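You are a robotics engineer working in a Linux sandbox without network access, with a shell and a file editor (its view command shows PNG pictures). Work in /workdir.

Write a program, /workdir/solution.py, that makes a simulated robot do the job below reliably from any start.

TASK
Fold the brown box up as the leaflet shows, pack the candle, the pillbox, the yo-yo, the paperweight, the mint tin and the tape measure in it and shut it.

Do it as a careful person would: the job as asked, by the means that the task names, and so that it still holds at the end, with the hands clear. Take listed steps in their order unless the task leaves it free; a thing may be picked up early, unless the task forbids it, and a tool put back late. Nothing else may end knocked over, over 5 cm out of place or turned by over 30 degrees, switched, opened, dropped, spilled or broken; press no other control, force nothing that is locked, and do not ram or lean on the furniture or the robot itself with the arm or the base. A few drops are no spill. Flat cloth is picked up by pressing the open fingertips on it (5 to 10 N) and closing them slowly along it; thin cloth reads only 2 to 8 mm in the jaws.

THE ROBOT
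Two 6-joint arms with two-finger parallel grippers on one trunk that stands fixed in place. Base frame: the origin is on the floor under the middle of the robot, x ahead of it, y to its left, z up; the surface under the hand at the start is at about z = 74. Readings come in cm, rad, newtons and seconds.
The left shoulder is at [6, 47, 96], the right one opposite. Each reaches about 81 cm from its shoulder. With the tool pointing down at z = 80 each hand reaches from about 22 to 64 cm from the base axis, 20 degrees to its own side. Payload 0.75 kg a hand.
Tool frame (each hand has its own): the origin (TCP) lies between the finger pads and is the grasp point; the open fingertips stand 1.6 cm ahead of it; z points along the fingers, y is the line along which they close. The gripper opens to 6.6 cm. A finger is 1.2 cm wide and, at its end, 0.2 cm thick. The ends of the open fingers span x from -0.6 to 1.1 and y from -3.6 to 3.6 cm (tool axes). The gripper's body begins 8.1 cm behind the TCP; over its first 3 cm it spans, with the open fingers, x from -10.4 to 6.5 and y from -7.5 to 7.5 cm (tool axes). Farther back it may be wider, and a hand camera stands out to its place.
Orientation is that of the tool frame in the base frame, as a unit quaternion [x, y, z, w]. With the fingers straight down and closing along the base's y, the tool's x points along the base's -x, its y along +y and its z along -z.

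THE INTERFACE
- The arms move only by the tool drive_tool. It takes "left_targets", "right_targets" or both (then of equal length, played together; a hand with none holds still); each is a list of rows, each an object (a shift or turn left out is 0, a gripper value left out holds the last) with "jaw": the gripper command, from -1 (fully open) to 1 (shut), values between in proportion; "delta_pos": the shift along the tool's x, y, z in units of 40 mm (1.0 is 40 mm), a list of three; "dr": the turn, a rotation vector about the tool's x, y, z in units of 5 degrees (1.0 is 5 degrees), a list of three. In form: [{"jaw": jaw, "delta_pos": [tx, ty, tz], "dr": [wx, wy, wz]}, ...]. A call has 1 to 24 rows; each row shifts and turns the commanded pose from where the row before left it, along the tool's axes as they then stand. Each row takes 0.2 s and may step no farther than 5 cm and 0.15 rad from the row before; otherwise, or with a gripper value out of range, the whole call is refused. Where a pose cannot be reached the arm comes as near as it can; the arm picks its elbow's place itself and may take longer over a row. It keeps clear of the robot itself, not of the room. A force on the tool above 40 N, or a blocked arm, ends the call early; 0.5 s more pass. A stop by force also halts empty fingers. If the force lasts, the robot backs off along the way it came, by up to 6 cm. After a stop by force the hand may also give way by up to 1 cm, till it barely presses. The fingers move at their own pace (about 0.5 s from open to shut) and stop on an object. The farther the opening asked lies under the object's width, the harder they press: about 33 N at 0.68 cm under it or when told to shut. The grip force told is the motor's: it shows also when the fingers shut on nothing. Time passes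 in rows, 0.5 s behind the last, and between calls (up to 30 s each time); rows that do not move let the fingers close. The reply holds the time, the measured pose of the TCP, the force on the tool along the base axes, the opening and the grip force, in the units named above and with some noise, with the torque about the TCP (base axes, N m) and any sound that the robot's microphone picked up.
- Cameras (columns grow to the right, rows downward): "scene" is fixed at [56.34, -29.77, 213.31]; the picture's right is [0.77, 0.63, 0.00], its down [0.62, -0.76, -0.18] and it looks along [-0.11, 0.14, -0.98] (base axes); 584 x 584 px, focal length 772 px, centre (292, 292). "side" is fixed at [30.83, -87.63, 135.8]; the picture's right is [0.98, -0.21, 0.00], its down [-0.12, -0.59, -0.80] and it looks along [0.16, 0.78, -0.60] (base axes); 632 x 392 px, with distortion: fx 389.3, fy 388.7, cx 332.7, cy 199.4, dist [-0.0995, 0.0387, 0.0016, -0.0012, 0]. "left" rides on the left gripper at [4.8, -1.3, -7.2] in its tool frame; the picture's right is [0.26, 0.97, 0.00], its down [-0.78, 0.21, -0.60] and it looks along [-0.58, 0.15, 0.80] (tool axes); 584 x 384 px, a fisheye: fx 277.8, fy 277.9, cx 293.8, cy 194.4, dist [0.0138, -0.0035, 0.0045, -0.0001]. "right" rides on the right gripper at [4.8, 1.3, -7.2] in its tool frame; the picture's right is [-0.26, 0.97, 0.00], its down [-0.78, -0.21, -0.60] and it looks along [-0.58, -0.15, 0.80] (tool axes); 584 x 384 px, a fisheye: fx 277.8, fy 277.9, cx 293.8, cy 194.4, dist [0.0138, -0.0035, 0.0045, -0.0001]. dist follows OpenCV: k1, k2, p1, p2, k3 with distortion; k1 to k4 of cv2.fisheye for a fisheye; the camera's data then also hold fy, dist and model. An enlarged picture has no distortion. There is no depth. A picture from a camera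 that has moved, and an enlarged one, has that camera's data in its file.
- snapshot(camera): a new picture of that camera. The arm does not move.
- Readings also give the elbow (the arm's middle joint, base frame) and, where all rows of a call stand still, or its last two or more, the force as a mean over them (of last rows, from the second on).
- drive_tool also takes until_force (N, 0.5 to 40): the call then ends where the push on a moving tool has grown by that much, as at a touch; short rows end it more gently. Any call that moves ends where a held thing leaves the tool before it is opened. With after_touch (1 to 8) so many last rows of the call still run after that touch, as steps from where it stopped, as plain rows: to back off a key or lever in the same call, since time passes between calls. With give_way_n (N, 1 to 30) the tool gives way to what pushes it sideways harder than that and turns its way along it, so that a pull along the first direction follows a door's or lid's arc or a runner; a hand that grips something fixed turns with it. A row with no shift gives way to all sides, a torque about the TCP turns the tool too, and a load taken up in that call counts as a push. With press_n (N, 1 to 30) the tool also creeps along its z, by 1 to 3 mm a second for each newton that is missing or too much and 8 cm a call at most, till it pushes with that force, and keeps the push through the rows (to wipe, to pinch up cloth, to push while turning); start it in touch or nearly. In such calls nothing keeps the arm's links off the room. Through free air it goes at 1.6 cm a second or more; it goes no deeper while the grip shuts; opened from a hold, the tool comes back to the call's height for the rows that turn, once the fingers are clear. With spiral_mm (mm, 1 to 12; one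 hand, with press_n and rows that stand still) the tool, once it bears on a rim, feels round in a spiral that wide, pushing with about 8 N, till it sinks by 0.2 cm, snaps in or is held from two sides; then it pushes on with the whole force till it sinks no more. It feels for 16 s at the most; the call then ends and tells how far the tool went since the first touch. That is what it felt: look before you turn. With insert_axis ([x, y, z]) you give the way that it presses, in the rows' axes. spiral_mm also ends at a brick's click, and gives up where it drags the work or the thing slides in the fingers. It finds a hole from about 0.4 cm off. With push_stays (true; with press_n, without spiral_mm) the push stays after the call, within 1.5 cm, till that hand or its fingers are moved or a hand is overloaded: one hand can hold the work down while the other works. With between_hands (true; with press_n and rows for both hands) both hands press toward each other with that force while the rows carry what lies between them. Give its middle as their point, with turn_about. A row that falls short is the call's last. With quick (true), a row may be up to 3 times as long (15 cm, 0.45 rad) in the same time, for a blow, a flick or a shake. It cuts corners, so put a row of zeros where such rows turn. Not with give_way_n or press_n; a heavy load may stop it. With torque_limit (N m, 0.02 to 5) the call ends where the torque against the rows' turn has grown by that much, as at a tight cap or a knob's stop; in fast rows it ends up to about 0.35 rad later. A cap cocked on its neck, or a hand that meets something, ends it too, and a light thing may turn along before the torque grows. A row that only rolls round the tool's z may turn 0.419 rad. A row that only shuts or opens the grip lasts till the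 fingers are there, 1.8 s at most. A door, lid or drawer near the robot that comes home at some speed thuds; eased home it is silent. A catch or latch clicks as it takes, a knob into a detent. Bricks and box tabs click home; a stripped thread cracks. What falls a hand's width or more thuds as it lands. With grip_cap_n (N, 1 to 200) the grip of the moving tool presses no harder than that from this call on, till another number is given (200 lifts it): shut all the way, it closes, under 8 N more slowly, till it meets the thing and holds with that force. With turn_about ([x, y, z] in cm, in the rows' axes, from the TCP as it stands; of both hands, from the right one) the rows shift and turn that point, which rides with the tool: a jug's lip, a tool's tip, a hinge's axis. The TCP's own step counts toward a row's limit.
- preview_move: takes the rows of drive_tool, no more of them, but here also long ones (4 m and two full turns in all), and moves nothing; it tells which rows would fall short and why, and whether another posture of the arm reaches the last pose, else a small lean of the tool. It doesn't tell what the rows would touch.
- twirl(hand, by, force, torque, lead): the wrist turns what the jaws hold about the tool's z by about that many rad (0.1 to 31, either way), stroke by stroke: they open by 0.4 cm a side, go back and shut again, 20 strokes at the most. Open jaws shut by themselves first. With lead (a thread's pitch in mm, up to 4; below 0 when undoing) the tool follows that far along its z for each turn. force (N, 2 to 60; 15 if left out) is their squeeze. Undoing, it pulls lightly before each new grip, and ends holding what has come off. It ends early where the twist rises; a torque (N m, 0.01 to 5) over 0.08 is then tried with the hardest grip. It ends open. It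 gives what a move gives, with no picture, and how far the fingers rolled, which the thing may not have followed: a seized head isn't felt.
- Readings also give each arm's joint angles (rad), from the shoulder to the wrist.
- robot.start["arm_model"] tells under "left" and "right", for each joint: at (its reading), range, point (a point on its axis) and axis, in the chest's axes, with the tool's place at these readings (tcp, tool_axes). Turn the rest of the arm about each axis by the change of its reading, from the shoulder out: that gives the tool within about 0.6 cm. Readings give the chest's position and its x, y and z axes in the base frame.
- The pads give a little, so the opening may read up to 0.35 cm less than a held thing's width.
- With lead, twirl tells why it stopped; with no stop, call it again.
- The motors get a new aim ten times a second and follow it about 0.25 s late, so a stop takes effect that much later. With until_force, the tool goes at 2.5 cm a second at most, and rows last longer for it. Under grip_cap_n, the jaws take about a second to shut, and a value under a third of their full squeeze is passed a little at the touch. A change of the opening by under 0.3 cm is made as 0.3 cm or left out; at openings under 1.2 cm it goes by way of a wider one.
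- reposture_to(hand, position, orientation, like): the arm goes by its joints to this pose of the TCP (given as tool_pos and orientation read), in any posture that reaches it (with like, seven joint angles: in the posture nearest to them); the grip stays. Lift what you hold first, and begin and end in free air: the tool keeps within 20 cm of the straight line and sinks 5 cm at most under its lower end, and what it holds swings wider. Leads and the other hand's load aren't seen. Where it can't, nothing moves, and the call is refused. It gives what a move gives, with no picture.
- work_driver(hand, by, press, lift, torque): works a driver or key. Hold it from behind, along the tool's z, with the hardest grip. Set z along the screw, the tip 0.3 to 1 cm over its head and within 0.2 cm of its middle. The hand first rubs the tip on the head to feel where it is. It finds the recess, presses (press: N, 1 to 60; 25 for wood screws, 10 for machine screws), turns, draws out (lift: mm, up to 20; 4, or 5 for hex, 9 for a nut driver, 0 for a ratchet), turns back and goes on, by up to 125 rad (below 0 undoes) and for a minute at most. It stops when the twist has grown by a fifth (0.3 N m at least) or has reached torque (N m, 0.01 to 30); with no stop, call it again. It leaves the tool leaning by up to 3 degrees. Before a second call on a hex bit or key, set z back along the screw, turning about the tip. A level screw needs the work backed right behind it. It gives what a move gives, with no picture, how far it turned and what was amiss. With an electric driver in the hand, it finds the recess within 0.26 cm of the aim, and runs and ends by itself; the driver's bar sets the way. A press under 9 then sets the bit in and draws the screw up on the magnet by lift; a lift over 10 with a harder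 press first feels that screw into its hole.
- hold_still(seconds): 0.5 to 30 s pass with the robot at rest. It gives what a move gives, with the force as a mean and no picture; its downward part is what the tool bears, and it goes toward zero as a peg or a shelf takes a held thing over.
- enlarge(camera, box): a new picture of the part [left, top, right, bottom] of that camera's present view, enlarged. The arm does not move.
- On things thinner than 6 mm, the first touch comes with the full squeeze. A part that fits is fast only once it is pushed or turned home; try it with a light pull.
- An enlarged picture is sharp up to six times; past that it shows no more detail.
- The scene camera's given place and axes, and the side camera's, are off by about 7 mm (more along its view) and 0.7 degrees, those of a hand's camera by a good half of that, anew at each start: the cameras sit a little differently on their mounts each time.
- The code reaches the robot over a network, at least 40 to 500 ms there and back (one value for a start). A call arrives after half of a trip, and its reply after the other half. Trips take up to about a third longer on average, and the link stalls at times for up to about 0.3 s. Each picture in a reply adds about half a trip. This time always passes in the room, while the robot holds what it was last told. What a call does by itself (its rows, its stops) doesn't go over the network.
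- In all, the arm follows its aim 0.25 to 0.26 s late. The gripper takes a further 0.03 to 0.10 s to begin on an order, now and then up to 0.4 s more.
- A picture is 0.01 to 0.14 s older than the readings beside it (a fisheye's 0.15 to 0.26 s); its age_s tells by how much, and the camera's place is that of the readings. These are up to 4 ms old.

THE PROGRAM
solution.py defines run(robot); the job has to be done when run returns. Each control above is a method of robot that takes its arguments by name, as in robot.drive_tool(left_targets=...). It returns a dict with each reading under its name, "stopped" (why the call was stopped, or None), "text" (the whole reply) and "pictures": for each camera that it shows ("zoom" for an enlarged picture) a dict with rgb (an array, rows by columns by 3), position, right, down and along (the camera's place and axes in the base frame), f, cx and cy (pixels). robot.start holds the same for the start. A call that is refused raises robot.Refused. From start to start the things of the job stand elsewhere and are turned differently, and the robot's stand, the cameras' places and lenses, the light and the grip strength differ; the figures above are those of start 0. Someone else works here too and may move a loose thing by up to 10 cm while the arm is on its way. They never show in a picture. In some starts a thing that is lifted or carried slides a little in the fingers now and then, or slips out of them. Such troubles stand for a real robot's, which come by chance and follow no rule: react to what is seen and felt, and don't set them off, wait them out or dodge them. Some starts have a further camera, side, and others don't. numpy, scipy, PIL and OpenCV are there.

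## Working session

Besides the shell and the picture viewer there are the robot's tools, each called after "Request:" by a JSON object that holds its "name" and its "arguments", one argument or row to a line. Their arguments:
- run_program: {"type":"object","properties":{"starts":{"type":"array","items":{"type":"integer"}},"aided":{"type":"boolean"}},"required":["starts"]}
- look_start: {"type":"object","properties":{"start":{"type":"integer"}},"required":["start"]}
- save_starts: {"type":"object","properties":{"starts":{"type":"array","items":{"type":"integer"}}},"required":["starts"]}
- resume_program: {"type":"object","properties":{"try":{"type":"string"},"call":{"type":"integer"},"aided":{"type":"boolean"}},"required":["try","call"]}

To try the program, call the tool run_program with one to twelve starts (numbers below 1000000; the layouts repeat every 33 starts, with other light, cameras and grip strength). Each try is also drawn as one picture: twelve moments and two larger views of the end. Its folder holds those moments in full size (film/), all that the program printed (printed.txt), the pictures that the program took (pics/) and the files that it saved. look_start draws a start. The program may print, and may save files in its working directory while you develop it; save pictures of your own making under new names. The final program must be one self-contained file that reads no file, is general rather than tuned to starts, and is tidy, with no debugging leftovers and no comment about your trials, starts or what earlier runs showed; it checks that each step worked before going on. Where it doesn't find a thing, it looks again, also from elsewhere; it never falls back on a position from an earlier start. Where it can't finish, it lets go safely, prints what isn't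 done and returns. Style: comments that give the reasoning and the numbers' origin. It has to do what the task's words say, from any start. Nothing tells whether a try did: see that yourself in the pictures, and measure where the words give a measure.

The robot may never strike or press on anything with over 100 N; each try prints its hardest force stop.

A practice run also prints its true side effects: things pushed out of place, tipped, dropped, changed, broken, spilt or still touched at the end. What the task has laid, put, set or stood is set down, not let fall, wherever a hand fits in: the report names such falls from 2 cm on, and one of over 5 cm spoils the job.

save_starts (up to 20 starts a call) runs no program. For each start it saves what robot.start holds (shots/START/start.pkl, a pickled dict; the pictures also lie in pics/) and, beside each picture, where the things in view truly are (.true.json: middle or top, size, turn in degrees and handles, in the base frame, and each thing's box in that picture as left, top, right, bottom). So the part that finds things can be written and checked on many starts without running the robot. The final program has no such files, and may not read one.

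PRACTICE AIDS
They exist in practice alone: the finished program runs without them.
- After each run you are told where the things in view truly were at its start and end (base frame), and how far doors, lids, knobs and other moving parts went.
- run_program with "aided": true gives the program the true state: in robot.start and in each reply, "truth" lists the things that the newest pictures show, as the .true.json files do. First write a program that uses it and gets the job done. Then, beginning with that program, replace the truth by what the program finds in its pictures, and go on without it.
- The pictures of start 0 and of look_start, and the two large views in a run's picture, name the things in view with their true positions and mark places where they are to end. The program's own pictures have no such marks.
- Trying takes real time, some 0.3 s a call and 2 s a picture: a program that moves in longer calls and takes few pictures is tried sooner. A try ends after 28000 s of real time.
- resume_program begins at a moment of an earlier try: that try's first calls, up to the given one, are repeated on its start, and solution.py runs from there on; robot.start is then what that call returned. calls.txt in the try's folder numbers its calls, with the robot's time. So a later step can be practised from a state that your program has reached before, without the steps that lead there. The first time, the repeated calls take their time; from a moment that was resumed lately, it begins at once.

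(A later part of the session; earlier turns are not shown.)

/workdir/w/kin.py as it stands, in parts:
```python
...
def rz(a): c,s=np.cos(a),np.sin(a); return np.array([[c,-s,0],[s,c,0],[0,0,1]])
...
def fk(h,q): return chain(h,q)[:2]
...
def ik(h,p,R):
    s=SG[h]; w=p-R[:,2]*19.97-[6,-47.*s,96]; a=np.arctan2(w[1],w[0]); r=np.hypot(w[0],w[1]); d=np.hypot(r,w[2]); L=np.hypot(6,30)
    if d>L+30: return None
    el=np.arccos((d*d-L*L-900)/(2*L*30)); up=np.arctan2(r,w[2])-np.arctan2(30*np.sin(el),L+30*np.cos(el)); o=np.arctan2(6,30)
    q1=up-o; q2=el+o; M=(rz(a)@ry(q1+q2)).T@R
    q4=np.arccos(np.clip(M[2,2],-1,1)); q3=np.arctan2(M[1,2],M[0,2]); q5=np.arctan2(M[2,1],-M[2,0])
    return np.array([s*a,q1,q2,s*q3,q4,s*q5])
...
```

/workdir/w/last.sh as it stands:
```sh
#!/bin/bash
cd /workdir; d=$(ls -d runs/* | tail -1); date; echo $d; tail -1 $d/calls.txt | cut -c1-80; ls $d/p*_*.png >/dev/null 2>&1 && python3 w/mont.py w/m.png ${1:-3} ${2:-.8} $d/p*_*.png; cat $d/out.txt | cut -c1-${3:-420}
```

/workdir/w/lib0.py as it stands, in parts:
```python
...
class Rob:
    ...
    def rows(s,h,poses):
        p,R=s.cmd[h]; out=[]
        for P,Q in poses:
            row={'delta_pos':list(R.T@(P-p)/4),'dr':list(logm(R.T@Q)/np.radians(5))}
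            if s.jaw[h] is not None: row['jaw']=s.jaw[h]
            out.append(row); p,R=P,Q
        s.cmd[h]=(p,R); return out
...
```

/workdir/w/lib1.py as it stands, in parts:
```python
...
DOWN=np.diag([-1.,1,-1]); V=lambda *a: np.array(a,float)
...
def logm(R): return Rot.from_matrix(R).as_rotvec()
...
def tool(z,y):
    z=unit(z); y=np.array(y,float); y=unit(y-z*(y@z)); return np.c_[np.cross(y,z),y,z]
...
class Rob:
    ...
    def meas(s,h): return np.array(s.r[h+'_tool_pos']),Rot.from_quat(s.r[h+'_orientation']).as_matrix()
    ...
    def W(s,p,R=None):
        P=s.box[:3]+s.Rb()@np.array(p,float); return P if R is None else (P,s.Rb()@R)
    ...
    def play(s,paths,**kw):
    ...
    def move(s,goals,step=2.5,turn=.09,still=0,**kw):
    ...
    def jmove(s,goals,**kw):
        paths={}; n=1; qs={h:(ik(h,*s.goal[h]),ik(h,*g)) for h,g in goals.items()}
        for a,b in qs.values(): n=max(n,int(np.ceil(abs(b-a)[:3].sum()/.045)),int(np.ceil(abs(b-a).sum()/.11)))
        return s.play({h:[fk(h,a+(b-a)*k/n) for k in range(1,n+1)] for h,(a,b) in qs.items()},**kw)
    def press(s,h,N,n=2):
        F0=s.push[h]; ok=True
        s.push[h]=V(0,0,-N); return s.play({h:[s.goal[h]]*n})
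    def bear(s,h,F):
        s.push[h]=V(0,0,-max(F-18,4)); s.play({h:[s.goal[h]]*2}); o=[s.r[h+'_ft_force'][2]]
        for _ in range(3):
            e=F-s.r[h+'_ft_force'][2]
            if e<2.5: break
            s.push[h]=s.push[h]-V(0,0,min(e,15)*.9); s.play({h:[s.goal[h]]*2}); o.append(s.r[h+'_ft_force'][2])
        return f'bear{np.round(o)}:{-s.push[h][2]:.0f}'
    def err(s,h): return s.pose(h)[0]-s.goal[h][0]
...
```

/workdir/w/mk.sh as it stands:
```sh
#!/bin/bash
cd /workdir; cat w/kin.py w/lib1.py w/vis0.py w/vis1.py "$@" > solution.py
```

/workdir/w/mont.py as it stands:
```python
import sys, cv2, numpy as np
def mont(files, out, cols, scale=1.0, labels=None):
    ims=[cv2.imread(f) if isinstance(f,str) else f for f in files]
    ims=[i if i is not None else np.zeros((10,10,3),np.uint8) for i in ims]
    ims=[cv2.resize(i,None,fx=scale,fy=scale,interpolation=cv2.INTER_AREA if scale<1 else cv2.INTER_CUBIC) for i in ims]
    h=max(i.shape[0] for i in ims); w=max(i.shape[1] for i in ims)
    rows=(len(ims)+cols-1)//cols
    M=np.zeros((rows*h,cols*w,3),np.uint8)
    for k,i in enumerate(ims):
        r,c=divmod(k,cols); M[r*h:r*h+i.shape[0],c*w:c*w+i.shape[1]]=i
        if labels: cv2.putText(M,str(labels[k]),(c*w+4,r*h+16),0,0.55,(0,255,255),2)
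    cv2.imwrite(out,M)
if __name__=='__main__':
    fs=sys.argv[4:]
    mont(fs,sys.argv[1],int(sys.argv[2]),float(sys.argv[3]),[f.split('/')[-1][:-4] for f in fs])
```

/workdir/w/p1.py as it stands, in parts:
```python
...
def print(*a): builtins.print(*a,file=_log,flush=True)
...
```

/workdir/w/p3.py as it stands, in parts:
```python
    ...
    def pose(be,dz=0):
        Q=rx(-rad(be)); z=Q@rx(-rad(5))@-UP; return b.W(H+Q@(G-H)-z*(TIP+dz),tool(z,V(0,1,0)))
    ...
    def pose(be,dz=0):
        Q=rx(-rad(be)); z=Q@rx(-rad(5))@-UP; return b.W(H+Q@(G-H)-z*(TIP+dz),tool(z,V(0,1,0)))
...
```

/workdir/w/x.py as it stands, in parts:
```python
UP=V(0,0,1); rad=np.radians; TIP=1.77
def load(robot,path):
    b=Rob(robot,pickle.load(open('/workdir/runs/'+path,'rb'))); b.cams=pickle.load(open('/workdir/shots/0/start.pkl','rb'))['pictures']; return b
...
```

```bash
cd /workdir; for r in 019 024 029 031 034 041 043; do echo == $r; awk '/^def main/{p=1} p' runs/${r}_start0/solution.py | tail -14 | cut -c1-330; done; head -12 runs/031_start0/out.txt | cut -c1-300; cat runs/024_start0/out.txt | cut -c1-400; tail -3 runs/043_start0/calls.txt | cut -c1-200; cat runs/046_start0/out.txt | cut -c1-220
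```

```text
== 019
== 024
def main(robot):
    b=load(robot,'022_start0/state_a.pkl'); h='right'; fresh(b)
    for k,sg in (('side+',-1),('side-',1),('wing-',1),('wing+',-1),('tuck',-1)):
        for n in range(5):
            home(b,h)
            if total(b,k)<5: first(b,h,k,sg)
            elif total(b,k)<83: pinch(b,h,k,sg)
        if k=='side-': b.mark('sides')
    b.mark('b')
== 029
def main(robot):
    b=load(robot,'024_start0/state_b.pkl'); h='right'; fresh(b); up(b,h,10)
    for sx,sy in ((1,1),(1,-1),(-1,1),(-1,-1)):
        tgt=V(37 if sx>0 else 43,-18,74,0)
        if np.linalg.norm(b.box[:2]-tgt[:2])>2 or abs(b.box[3])>.1: carry(b,h,tgt)
        ear(b,h,sx,sy)
    b.mark('ears')
== 031
def main(robot):
    b=load(robot,'029_start0/state_ears.pkl'); h='right'; fresh(b); up(b,h,10)
    carry(b,h,V(38,-15,74,0))
    for n in range(3):
        if total(b,'inner')<3: first(b,h,'inner',1)
        elif total(b,'inner')<15: pinch(b,h,'inner',1,N=21,end=70); print(chain3(b))
    b.mark('L'); fresh(b)
    pin(b,(4,-2)); b.mark('pin'); stroke1(b); b.mark('s1'); stroke2(b); b.mark('rolled')
== 034
def main(robot):
    b=load(robot,'031_start0/state_s1.pkl'); b.push['right']=V(0,0,0); up(b,'right',10); fresh(b)
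    hold_side(b,new=V(38.5,-12,74,0)); b.mark('sh'); stroke2(b); b.mark('rolled')
== 041
def main(robot):
    b=load(robot,'036_start0/state_seated.pkl'); up(b,'left',14); b.jmove({'right':(V(45,-28,92),tool(-UP,V(-1,0,0)))}); fresh(b); lpin(b,(0,3))
    ear_home(b,1); ear_home(b,-1); b.mark('homed'); back_up(b); b.pic('side',tag='b')
== 043
def main(robot):
    b=load(robot,"041_start0/state_homed.pkl"); b.tb=V(.22,.07,0); wing_up(b); b.press('left',0); up(b,'left',12); b.jmove(PARK); fresh(b); b.mark('back')
    for n,c in zip(('candle','pillbox','paperweight','tape measure','mint tin','yo-yo'),((5.9,-3.4),(0,-3.6),(-5.9,-3.4),(5.9,2.8),(0,2.8),(-5.9,2.8))):
        if not transfer(b,'left',n,V(34,2.5,74.3),0): print('no reach',n)
        if not transfer(b,'right',n,b.W(V(*c,.6)),b.box[3]+np.pi/2): print('no reach',n)
    fresh(b); b.mark('packed'); b.zoom('scene',b.W(V(0,-5,0)),36,'p')
  ! stops so far: 5, the hardest at 40 N
carry [ 38.28 -15.07  74.     0.  ]
  ! stopped in row 1 (right hand): the held thing left the tool; the commanded pose is now the measured one
STOP stopped in row 1 (right hand): the held thing left the tool; the commanded pose is now the measured one
inner i1.5 tl0 bear[ 9. 14. 21.]:21 grip6 in(-1.33,0.32) out(4.66,0.31) box0.1 F22 f7.8 | 35/36 a23 w5.8/5.77 f7.8 | 65/53 a46 w5.3/4.55 f5.2 | end in(-0.56,0.59) out(2.54,3.91) box-0.5 F15 f5.2 max 53.2 rest 18.1
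[-0.  18.6 -0.5]
MARK L 662
pin [-0.    0.94  0.34] bear[ 9. 17. 23.]:26
MARK pin 669
at [10.   0.4] [ 0. 19. -0.] ears 66.0 64.4 sides 81.6 83.6 box [0.3 0.2] 0 w 5.51 0.0 tilt 40 [6.7, -7.0, -8.5]
8.2,0.5 [8.4 0.7] [ 1. 19.  0.] ears 66.0 64.4 sides 81.6 83.6 box [0.3 0.2] 0 w 5.51 0.1 tilt 40 [-8.7, 11.2, 4.6]
7.9,1.6 [8.2 1.5] [ 4. 22.  1.] ears 66.0 64.4 sides 81.6 83.6 box [0.3 0.2] 0 w 5.51 0.2 tilt 40 [-0.6, 0.7, -8.9]
  ! stops so far: 1, the hardest at 40 N
side+ i1.7 tl0 bear[14. 22. 23. 26.]:25 grip17 in(-1.75,0.32) out(4.24,0.28) box0.0 F27 f9.4 | 46/48 a22 w5.6/5.59 f8.9 | 75/76 a44 w5.0/4.55 f7.5 | end in(-1.33,0.55) out(1.91,3.74) box0.0 F21 f7.5 max 76.3 rest 37.1
home [ 40.68 -16.57  74.     0.14]
side+ i2.4 tl0 bear[12. 19. 23. 27.]:29 grip38 in(-2.39,0.31) out(3.45,0.52) box0.0 F27 f8.2 | 66/75 a20 w5.2/4.62 f3.8 | 96/106 a38 w4.1/3.37 f0.1 | 126/131 a48 w2.3/1.85 f0.1 | 155/145 a48 w1.1/1.26 f18.0 | 165/148 a48 w0.7/1.15 f16.9 | end in(-2.24,0.50) out(-1.47,1.35) box0.0 F26 f16.9 max 148.0 rest 83.2
  ! stops so far: 2, the hardest at 40 N
  ! stopped in row 6 (right hand): the force on the tool passed its limit at 40 N (the readings are from after the stop); the commanded pose is now the measured one
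STOP stopped in row 6 (right hand): the force on the tool passed its limit at 40 N (the readings are from after the stop); the commanded pose is now the measured one
  ! stopped in row 1 (right hand): the held thing left the tool; the commanded pose is now the measured one
STOP stopped in row 1 (right hand): the held thing left the tool; the commanded pose is now the measured one
side- i1.7 tl0 bear[ 9. 19. 20. 24.]:33 grip17 in(-1.78,0.26) out(4.36,0.23) box0.1 F24 f9.7 | 46/48 a22 w5.6/5.7 f9.2 | 75/63 a44 w5.0/4.18 f0.0 | end in(-1.58,0.67) out(1.46,3.55) box-1.5 F-1 f0.0 max 63.3 rest 37.7
  ! stops so far: 3, the hardest at 40 N
  ! stopped in row 4 (right hand): the force on the tool passed its limit at 40 N (the readings are from after the stop); the commanded pose is now the measured one
STOP stopped in row 4 (right hand): the force on the tool passed its limit at 40 N (the readings are from after the stop); the commanded pose is now the measured one
side- i2.4 tl0 bear[13. 20. 23. 25.]:27 grip43 in(-2.43,0.27) out(3.33,0.57) box-0.0 F24 f4.7 | 67/80 a21 w5.2/4.37 f0.1 | 96/111 a38 w4.1/3.03 f0.0 | 126/135 a48 w2.3/1.81 f0.0 | 155/143 a48 w1.1/1.44 f17.0 | end in(-2.44,0.49) out(-1.48,1.56) box-0.0 F-0 f17.0 max 143.2 rest 78.8
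home [ 41.68 -17.27  74.     0.14]
side- i3.9 tl0 bear[15. 24.]:18 grip90 in(-3.84,0.37) out(1.07,2.22) box0.1 F17 f0.1 | 107/116 a32 w4.3/3.74 f0.1 | 136/142 a35 w2.8/2.52 f3.9 | 165/148 a35 w1.3/1.33 f12.3 | 170/150 a35 w1.0/1.11 f11.8 | end in(-3.53,0.90) out(-2.62,1.54) box-0.6 F32 f11.8 max 149.5 rest 86.2
home [ 41.58 -17.27  74.     0.12]
MARK sides 344
  ! stops so far: 4, the hardest at 40 N
STOP stopped in row 6 (right hand): the force on the tool passed its limit at 40 N (the readings are from after the stop); the commanded pose is now the measured one
wing- i2.5 tl0 bear[10. 16. 21. 24.]:34 grip21 in(-2.56,0.24) out(3.58,0.25) box0.0 F26 f9.6 | 49/51 a17 w5.5/5.59 f7.4 | 78/73 a34 w4.7/4.88 f1.8 | end in(-2.50,0.39) out(1.84,2.62) box0.0 F3 f1.8 max 73.3 rest 36.0
  ! stops so far: 5, the hardest at 40 N
STOP stopped in row 6 (right hand): the force on the tool passed its limit at 40 N (the readings are from after the stop); the commanded pose is now the measured one
wing- i2.9 tl0 bear[10. 15. 21. 26.]:36 grip49 in(-3.22,0.24) out(2.55,0.19) box0.0 F24 f6.0 | 66/85 a15 w5.1/4.44 f0.1 | 96/120 a28 w3.9/3.07 f0.1 | 125/134 a35 w2.5/2.55 f0.5 | end in(-3.19,0.47) out(-1.05,1.86) box0.0 F4 f0.5 max 133.7 rest 74.2
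home [ 41.88 -17.37  74.     0.19]
wing- i3.9 tl0 bear[14. 24.]:19 grip88 in(-3.67,0.31) out(0.87,1.37) box0.1 F18 f0.0 | 103/113 a21 w4.0/3.66 f0.1 | 132/138 a22 w3.1/2.89 f1.4 | 160/163 a22 w2.0/1.66 f0.0 | 170/172 a22 w1.3/0.93 f0.0 | end in(-3.52,0.35) out(-2.65,0.70) box0.1 F21 f0.0 max 172.0 rest 94.1
wing+ first bear[11. 19. 24.]:28 in(-0.91,0.30) out(3.93,0.03) box0.3 F24 f8.0 | roll27 in(-0.74,0.33) out(2.13,1.69) box0.4 F27 f0.2 ok True max 5.6 rest 5.6
home [ 41.98 -17.37  74.     0.21]
  ! stopped in row 2 (right hand): the held thing left the tool; the commanded pose is now the measured one
STOP stopped in row 2 (right hand): the held thing left the tool; the commanded pose is now the measured one
wing+ i2.3 tl-18 bear[12. 20. 23. 24.]:29 grip6 in(-2.23,0.36) out(3.65,0.31) box0.0 F28 f8.3 | 35/36 a19 w5.8/5.59 f9.0 | 65/65 a38 w5.2/4.51 f8.0 | 75/70 a45 w4.9/4.18 f4.6 | end in(-1.32,0.57) out(1.62,3.54) box0.1 F19 f4.6 max 69.9 rest 35.2
wing+ i2.9 tl-18 bear[14. 20. 24.]:24 grip36 in(-2.87,0.36) out(2.83,0.30) box0.1 F26 f9.0 | 65/69 a15 w5.1/4.77 f8.1 | 95/105 a28 w3.9/3.18 f0.1 | 125/129 a37 w2.5/2.15 f0.2 | 155/156 a37 w1.4/1.11 f0.3 | 170/158 a37 w0.7/0.93 f20.1 | end in(-2.56,0.53) out(-1.82,1.09) box0.1 F17 f20.1 max 157.8 rest 85.8
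  ! stopped in row 6 (right hand): the held thing left the tool; the commanded pose is now the measured one
STOP stopped in row 6 (right hand): the held thing left the tool; the commanded pose is now the measured one
tuck i2.5 tl0 bear[ 9. 18. 22. 26.]:32 grip16 in(-2.34,0.26) out(3.58,0.24) box0.0 F28 f7.4 | 46/46 a18 w5.6/5.48 f7.8 | 76/77 a36 w4.8/4.62 f7.6 | 105/108 a48 w3.6/3.26 f0.1 | end in(-2.27,0.51) out(-0.05,2.90) box0.0 F3 f0.1 max 108.2 rest 59.8
tuck i3.9 tl0 bear[10. 22. 23. 24.]:28 grip74 in(-3.87,0.32) out(1.38,1.00) box0.1 F23 f0.3 | 89/102 a17 w4.8/4.07 f0.3 | 117/128 a21 w3.6/3.26 f3.2 | 146/151 a21 w2.7/2.41 f0.5 | 170/172 a21 w1.3/0.96 f0.5 | end in(-3.61,0.37) out(-2.71,0.72) box0.1 F24 f0.5 max 172.0 rest 92.9
MARK b 529
1027 1567.7 s snapshot
1028 1567.8 s snapshot
1029 1568.0 s enlarge
  ! stops so far: 6, the hardest at 40 N
guide [ 0.   -0.87  0.5 ] [0.92 0.75 1.38 0.52 0.64 2.14] bear[15. 17.]:7 [-0.07 -0.11 -0.04]
at be 28 {'lid': -1.4, 'lid flap': 91.8, '-lid wing': 93.7, '+lid wing': 85.7, '-back ear': 93.5} [0. 0.] 0 tilt 0 4.03 [2.2, -0.7, 3.6]
55,4 [-0.1  0.3 -0.1] be 57 {'lid': 2.4, 'lid flap': 91.8, '-lid wing': 93.7, '+lid wing': 85.7, '-back ear': 93.5} [0. 0.] 0 tilt 0 4.03 [2.9, -2.6, -7.7]
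88,10 [ 0.7  0.3 -0.8] be 89 {'lid': 8.4, 'lid flap': 91.8, '-lid wing': 93.7, '+lid wing': 85.7, '-back ear': 93.5} [0. 0.] 0 tilt 0 4.03 [-7.8, -3.3, 2.3]
89,30 [ 0.8  0.1 -0.8] be 89 {'lid': 29.9, 'lid flap': 91.8, '-lid wing': 93.7, '+lid wing': 85.7, '-back ear': 93.5} [0. 0.] 0 tilt 0 4.03 [-7.4, -5.5, 3.4]
89,55 [-0.1 -0.  -0.1] be 89 {'lid': 53.3, 'lid flap': 91.8, '-lid wing': 93.7, '+lid wing': 86.7, '-back ear': 93.5} [0. 0.] 0 tilt 0 4.03 [11.2, 5.9, -4.2]
88,70 [0. 0. 0.] be 91 {'lid': 66.8, 'lid flap': 93.5, '-lid wing': 93.7, '+lid wing': 87.0, '-back ear': 93.5} [0. 0.] 0 tilt 0 4.0 [9.6, 7.6, -3.9]
87,75 [-0.2  0.1 -1.2] be 91 {'lid': 76.8, 'lid flap': 109.5, '-lid wing': 93.7, '+lid wing': 87.2, '-back ear': 93.5} [0. 0.] 0 tilt 0 4.03 [-5.7, -6.2, 4.0]
86,79 [-0.2  0.2 -1.2] be 91 {'lid': 79.9, 'lid flap': 114.0, '-lid wing': 93.7, '+lid wing': 87.3, '-back ear': 93.5} [0. 0.] 0 tilt 0 4.0 [1.1, -0.7, 6.3]
86,83 [ 0.   0.2 -0.8] be 91 {'lid': 81.7, 'lid flap': 119.5, '-lid wing': 93.7, '+lid wing': 87.3, '-back ear': 93.5} [0. 0.] 0 tilt 0 3.96 [-10.5, -11.3, 9.4]
left off be 92 {'lid': 83.1, 'lid flap': 94.9, '-lid wing': 93.7, '+lid wing': 87.4, '-back ear': 93.5} [0.  0.1] 0 tilt 0 4.03 [-6.6, -5.9, 4.8]
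87,86 [ 0.3  0.7 -0.7] be 92 {'lid': 85.6, 'lid flap': 93.7, '-lid wing': 93.7, '+lid wing': 87.4, '-back ear': 93.5} [0.  0.1] 0 tilt 0 4.03 [-5.7, -5.6, 5.3]
MARK down 1070
dwell87 [0.14 0.12 0.27] be 88 {'lid': 87.4, 'lid flap': 92.8, '-lid wing': 93.7, '+lid wing': 87.4, '-back ear': 93.5} [0. 0.] 0 tilt 0 4.0 [-0.4, 0.1, -5.9]
dwell88 [0.26 0.19 0.29] be 87 {'lid': 89.0, 'lid flap': 92.8, '-lid wing': 93.7, '+lid wing': 87.5, '-back ear': 93.5} [0. 0.] 0 tilt 0 4.03 [0.4, 1.2, -6.7]
dwell89 [-0.21 -0.04 -0.04] be 87 {'lid': 91.6, 'lid flap': 92.4, '-lid wing': 93.7, '+lid wing': 87.6, '-back ear': 93.5} [0. 0.] 0 tilt 0 4.03 [10.1, 8.3, -4.9]
dwell90 [-0.18 -0.14 -0.49] be 88 {'lid': 94.4, 'lid flap': 92.3, '-lid wing': 93.7, '+lid wing': 87.6, '-back ear': 93.5} [0. 0.] 0 tilt 0 4.03 [1.5, 2.8, 5.3]
   after dwell be 85 {'lid': 81.7, 'lid flap': 92.1, '-lid wing': 93.7, '+lid wing': 87.5, '-back ear': 93.5} [0. 0.] 0 tilt 0 4.03 [1.5, 0.9, -6.9]
bear[24. 27. 32.]:29
hard be 91 {'lid': 92.0, 'lid flap': 96.2, '-lid wing': 93.7, '+lid wing': 87.6, '-back ear': 93.5} [0. 0.] 0 tilt 0 4.0 [-3.1, -4.8, 31.6]
   after hard be 85 {'lid': 82.1, 'lid flap': 92.9, '-lid wing': 93.7, '+lid wing': 87.5, '-back ear': 93.5} [0. 0.] 0 tilt 0 4.03 [-0.1, 1.0, -7.2]
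bear[18. 18.]:6
fwd be 96 {'lid': 91.8, 'lid flap': 97.2, '-lid wing': 93.7, '+lid wing': 87.6, '-back ear': 93.5} [0.2 0.4] 0 tilt 0 4.0 [-7.4, -10.2, 13.7]
   after fwd be 92 {'lid': 84.4, 'lid flap': 92.9, '-lid wing': 93.7, '+lid wing': 87.5, '-back ear': 93.5} [0.3 0.4] 0 tilt 0 4.03 [8.8, 9.0, -6.3]
```

```bash
cd /workdir; python3 - <<'E'
import pickle,sys
exec(open('w/kin.py').read()); exec(open('w/lib1.py').read()); exec(open('w/vis0.py').read())
sys.path.insert(0,'w'); from mont import mont
ims=[]
for s in (0,1,6,13,15,17):
    st=pickle.load(open(f'shots/{s}/start.pkl','rb'))
    ims.append(st['pictures']['side']['rgb'][...,::-1].copy())
mont(ims,'w/m.png',3,1,[0,1,6,13,15,17])
E
python3 w/mont.py w/m2.png 3 1 runs/043_start0/p*_p.png runs/036_start0/p01_s.png runs/036_start0/p04_f.png
```

```text
(no output)
```

View /workdir/w/m.png

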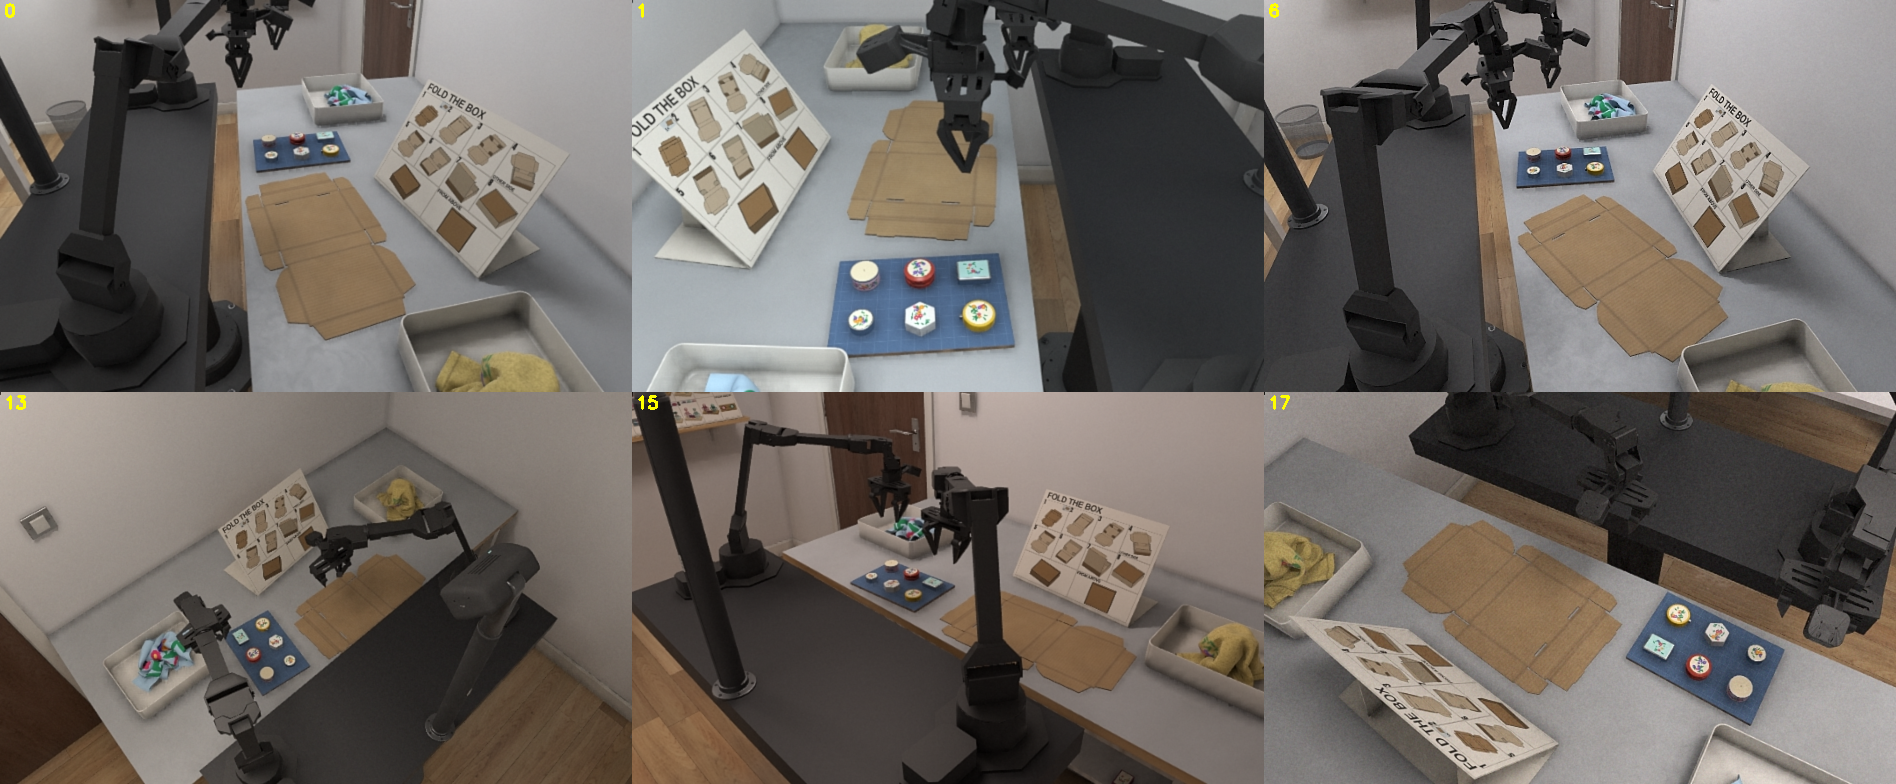

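View /workdir/w/m2.png

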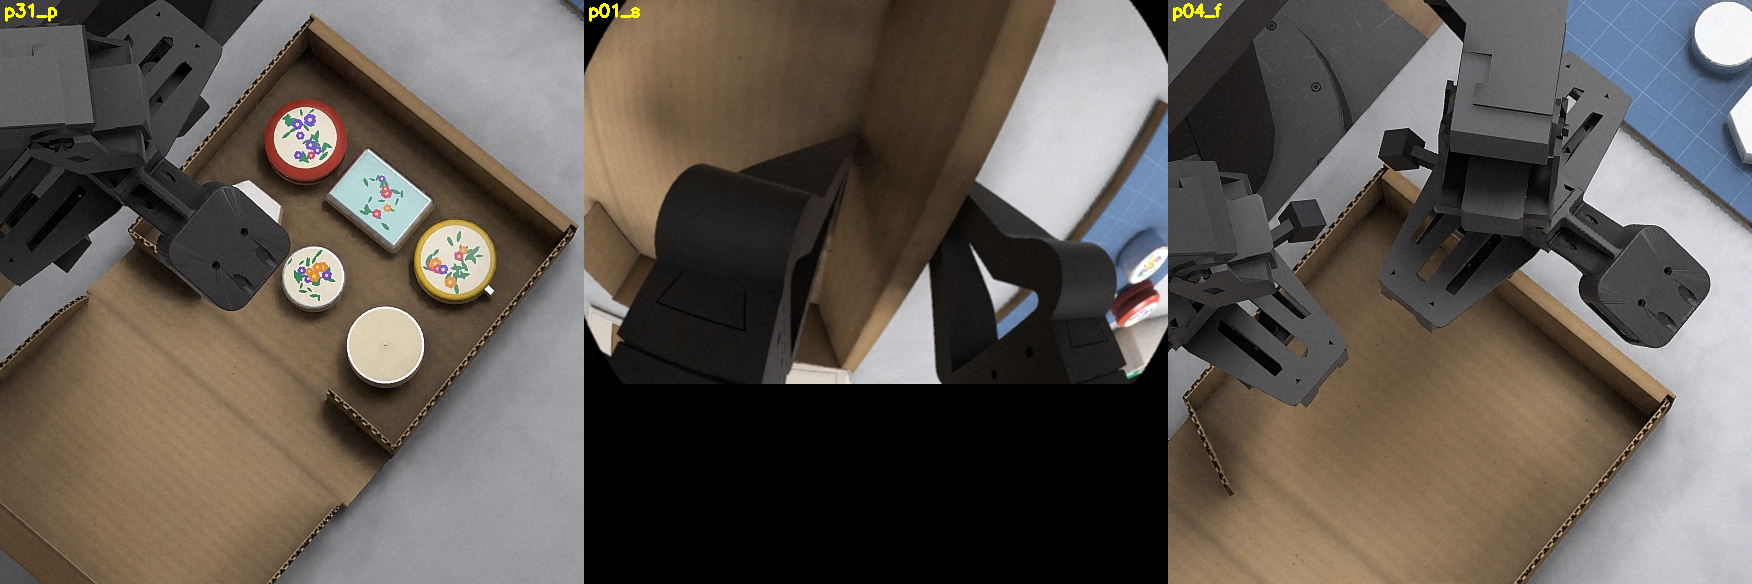

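```bash
cd /workdir
cat > w/e11.py <<'E'
def main(robot):
    b=load(robot,'007_start0/state_cal.pkl'); b.tb=V(0,0,0)
    def pv(h,P,R):
        p,Q=b.cmd[h]; mid=V(P[0]+6,P[1],95); rows=[]
        for A in (mid,V(P[0]+6,P[1],P[2]),P):
            rows.append({'delta_pos':list(Q.T@(A-p)/4),'dr':list(logm(Q.T@R)/rad(5))}); p,Q=A,R
        return robot.preview_move(**{h+'_targets':rows})['text']
    h='right'; b.jmove({h:(V(36,-25,92),DOWN)})
    for name,R in (('closeX',tool(-UP,V(-1,0,0))),('closeY',DOWN),('closeX lean out 20',tool(V(.34,0,-.94),V(-1,0,0))),('D405 to robot',tool(-UP,V(.2,-1,0)))):
        for y,z in((-17,75.8),(-40,75.8),(-17,84)):
            lo,hi=16,34
            for _ in range(6):
                m=(lo+hi)/2; t=pv(h,V(m,y,z),R)
                if 'short' in t and 'row 3' in t or 'row 2' in t: lo=m; tt_=t
                else: hi=m
            print(name,y,z,hi)
    print(tt_); print(t)
    b.jaw[h]=-1; pose=lambda z:b.W(V(0,-5,z+TIP),DOWN); b.jmove({h:pose(4)}); b.move({h:pose(.3)},step=1); print(b.bear(h,26),b.r['right_ft_force'],b.meas(h)[0],b.cmd[h][0])
    b.jmove({'left':(V(30,3,80),DOWN)}); print(b.r['right_ft_force'],b.meas(h)[0])
    b.move({'left':(V(30,3,73),DOWN)},step=.5,until_force=12); print(b.r['text'][:600]); print(b.r['right_ft_force'],b.meas(h)[0])
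    b.move({'left':(V(30,3,84),DOWN)}); print(b.r['right_ft_force'],b.meas(h)[0])
    b.press(h,0); b.move({h:pose(8)}); b.move({h:pose(8)},still=2); print('err after',b.err(h))
    P,R=b.cmd[h]; P=P+V(1,0,0); r=robot.reposture_to(hand=h,position=list(P),orientation=list(Rot.from_matrix(R).as_quat()),like=b.r['right_joint angles']); print(r['text'][:300],r['time_s']-b.r['time_s']); b.r=r; print('rep',b.meas(h)[0]-P); b.cmd[h]=(P,R)
    b.move({h:pose(12)}); b.move({h:pose(8)},still=2); print('err after rep',b.err(h))
    t0=b.r['time_s']; a=ik(h,*b.goal[h]); c=ik(h,V(34,-45,95),rz(1.5)@DOWN)
    b.play({h:[fk(h,a+(c-a)*k/5) for k in range(1,6)]},quick=True); print('quick',b.r['time_s']-t0,b.err(h)); b.play({h:[b.goal[h]]}); print(b.r['time_s']-t0,b.err(h))
E
w/mk.sh w/x.py w/p1.py w/e11.py
```

```text
(no output)
```

Request:
{"name": "resume_program", "arguments": {
  "try": "007_start0",
  "call": 94,
  "aided": true
}}

```text
start 0: the program ran to its end; ended at 197 s after 91 calls; force stops 0; side effects: none; picture: runs/051_start0/film.png
truly, at the start (base frame, cm): brown box middle [41.4, -15.2, 74.1], turned -172.0 degrees; candle middle [34.2, 22.2, 76.2], turned -90.0 degrees; brown box inside top [41.5, -15.3, 74.3], turned -172.0 degrees; pillbox middle [34.2, 13.2, 75.8], turned -90.0 degrees; yo-yo middle [43.2, 22.1, 76.2], turned -90.0 degrees; paperweight middle [43.2, 13.1, 75.9], turned -90.0 degrees; mint tin middle [52.2, 22.1, 75.7], turned -90.0 degrees; tape measure middle [51.9, 13.1, 75.7], turned -90.0 degrees; blue kit board middle [43.2, 17.6, 74.4], turned -90.0 degrees; brown box right front ear middle [27.7, -5.7, 74.1], turned to -0.0 degrees (shut 90.0, open 0.0); brown box wall top middle [39.7, -1.8, 74.1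], turned to -0.0 degrees (shut 90.0, open 0.0); brown box front wall middle [40.0, -4.3, 74.1], turned to -0.0 degrees (shut 90.0, open 0.0); brown box inner wall middle [39.3, 0.8, 74.1], turned to 0.0 degrees (shut 90.0, open 0.0); brown box right side middle [29.1, -16.8, 74.1], turned to 0.0 degrees (shut 90.0, open 0.0); brown box left front ear middle [52.3, -2.4, 74.1], turned to -0.0 degrees (shut 90.0, open 0.0); brown box right back ear middle [30.6, -27.6, 74.1], turned to 0.0 degrees (shut 90.0, open 0.0)
truly, at the end (base frame, cm): brown box middle [41.5, -15.2, 74.2], turned -172.0 degrees; candle middle [34.2, 22.2, 76.2], turned -90.0 degrees; brown box inside top [41.5, -15.4, 74.3], turned -172.0 degrees; pillbox middle [34.2, 13.2, 75.8], turned -90.0 degrees; yo-yo middle [43.2, 22.1, 76.2], turned -90.0 degrees; paperweight middle [43.2, 13.1, 75.9], turned -90.0 degrees; mint tin middle [52.2, 22.1, 75.7], turned -90.0 degrees; tape measure middle [51.9, 13.1, 75.7], turned -90.0 degrees; brown box right front ear middle [27.7, -5.8, 74.2], turned to -0.0 degrees (shut 90.0, open 0.0); brown box inner wall middle [39.3, 0.7, 74.2], turned to 0.0 degrees (shut 90.0, open 0.0); brown box wall top middle [39.7, -1.8, 74.1], turned to -0.0 degrees (shut 90.0, open 0.0); brown box front wall middle [40.0, -4.4, 74.2], turned to -0.0 degrees (shut 90.0, open 0.0); brown box right lid wing middle [33.0, -38.2, 74.2], turned to 0.0 degrees (shut 90.0, open 0.0); blue kit board middle [43.2, 17.6, 74.4], turned -90.0 degrees; brown box right side middle [29.1, -16.9, 74.2], turned to 0.0 degrees (shut 90.0, open 0.0); brown box lid flap middle [45.6, -46.2, 74.1], turned to -0.0 degrees (shut 90.0, open 0.0)
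truly, parts that move: brown box right front ear turns from 90 (shut) to 0 (open) degrees: -0 at the start, -0 to -0 on the way, -0 at the end; brown box wall top turns from 90 (shut) to 0 (open) degrees: -0 at the start, -0 to -0 on the way, -0 at the end; brown box front wall turns from 90 (shut) to 0 (open) degrees: -0 at the start, -0 to -0 on the way, -0 at the end; brown box inner wall turns from 90 (shut) to 0 (open) degrees: 0 at the start, 0 to 0 on the way, 0 at the end; brown box right side turns from 90 (shut) to 0 (open) degrees: 0 at the start, 0 to 0 on the way, 0 at the end; brown box left front ear turns from 90 (shut) to 0 (open) degrees: -0 at the start, -0 to -0 on the way, -0 at the end; brown box right back ear turns from 90 (shut) to 0 (open) degrees: 0 at the start, 0 to 0 on the way, 0 at the end; brown box back wall turns from 90 (shut) to 0 (open) degrees: -0 at the start, -0 to -0 on the way, 0 at the end
```

```bash
cd /workdir; w/last.sh
```

```text
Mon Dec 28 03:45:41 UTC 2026
runs/051_start0
185 196.5 s drive_tool
closeX -17 75.8 23.59375
closeX -40 75.8 25.0
closeX -17 84 21.0625
closeY -17 75.8 23.03125
closeY -40 75.8 23.59375
closeY -17 84 18.53125
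closeX lean out 20 -17 75.8 27.8125
closeX lean out 20 -40 75.8 28.09375
closeX lean out 20 -17 84 21.625
D405 to robot -17 75.8 16.28125
D405 to robot -40 75.8 16.28125
D405 to robot -17 84 16.28125
right hand would fall short: row 3 (row 3: the arm would meet the robot's body; short by 0.5 cm and 0.0 rad; no clear posture reaches the last pose from here; it does with the tool turned by [0.0, 0.262, 0.0] rad about the base axes)
right hand would fall short: row 1, 2, 3 (row 1: joint 6 at its end (1 is at the shoulder); short by 4.7 cm and 0.838 rad; no clear posture reaches the last pose from here)
bear[10. 19. 23. 24.]:31 [-3.0, -2.0, 24.1] [ 41.79 -19.44  75.86] [ 40.63 -20.61  73.5 ]
[-1.6, -0.3, 23.9] [ 41.77 -19.44  75.86]
  ! stopped in row 11 (left hand): the force on the tool changed by as much as was asked; the commanded pose now lies on the row's line, as far along as the tool got
STOP stopped in row 11 (left hand): the force on the tool changed by as much as was asked; the commanded pose now lies on the row's line, as far along as the tool got
time_s: 185.4
left_tool_pos: [30.54, 2.48, 75.44]
left_orientation: [0.049, 0.998, 0.016, 0.037]
left_ft_force: [2.4, -5.9, 1.8]
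left_moment: [-0.11, 0.05, -0.09]
left_width: 6.55
left_finger_force: 0.1
left_joint angles: [1.098, 0.812, 0.0, 1.36, -0.098, 0.962, 1.056]
left_elbow: [17.82, 24.0, 112.31]
right_tool_pos: [41.77, -19.48, 75.88]
right_orientation: [-0.093, 0.996, -0.005, 0.015]
right_ft_force: [-0.3, -1.4, 0.1]
right_moment: [0.06, -0.23, -0.01]
right_width: 6.59
right_finger_force: 0.0
right_joint angles: [0.667, 0.648, 0.0, 1.676, -0.035, 0.799, 0.503]
right_elbow: [23.9, -32.9, 
[-0.3, -1.4, 0.1] [ 41.77 -19.48  75.88]
[-1.0, -0.3, -0.1] [ 41.77 -19.48  75.89]
err after [0.63 0.75 2.34]
time_s: 191.5
left_tool_pos: [30.5, 2.49, 83.66]
left_orientation: [0.034, 0.998, 0.017, 0.04]
left_ft_force: [1.9, -4.2, -6.4]
left_moment: [-0.14, -0.16, -0.09]
left_width: 6.59
left_finger_force: 0.1
left_joint angles: [1.101, 0.668, 0.0, 1.325, -0.094, 1.141, 1.07]
left_elbow: [16.49, 26.29, 115 1.0999999999999943
rep [-0.52 -0.16 -0.57]
err after rep [-0.42 -0.22 -0.8 ]
quick 1.5999999999999943 [-0.06  0.12 -0.4 ]
2.5999999999999943 [-0.21  0.12 -0.44]
```

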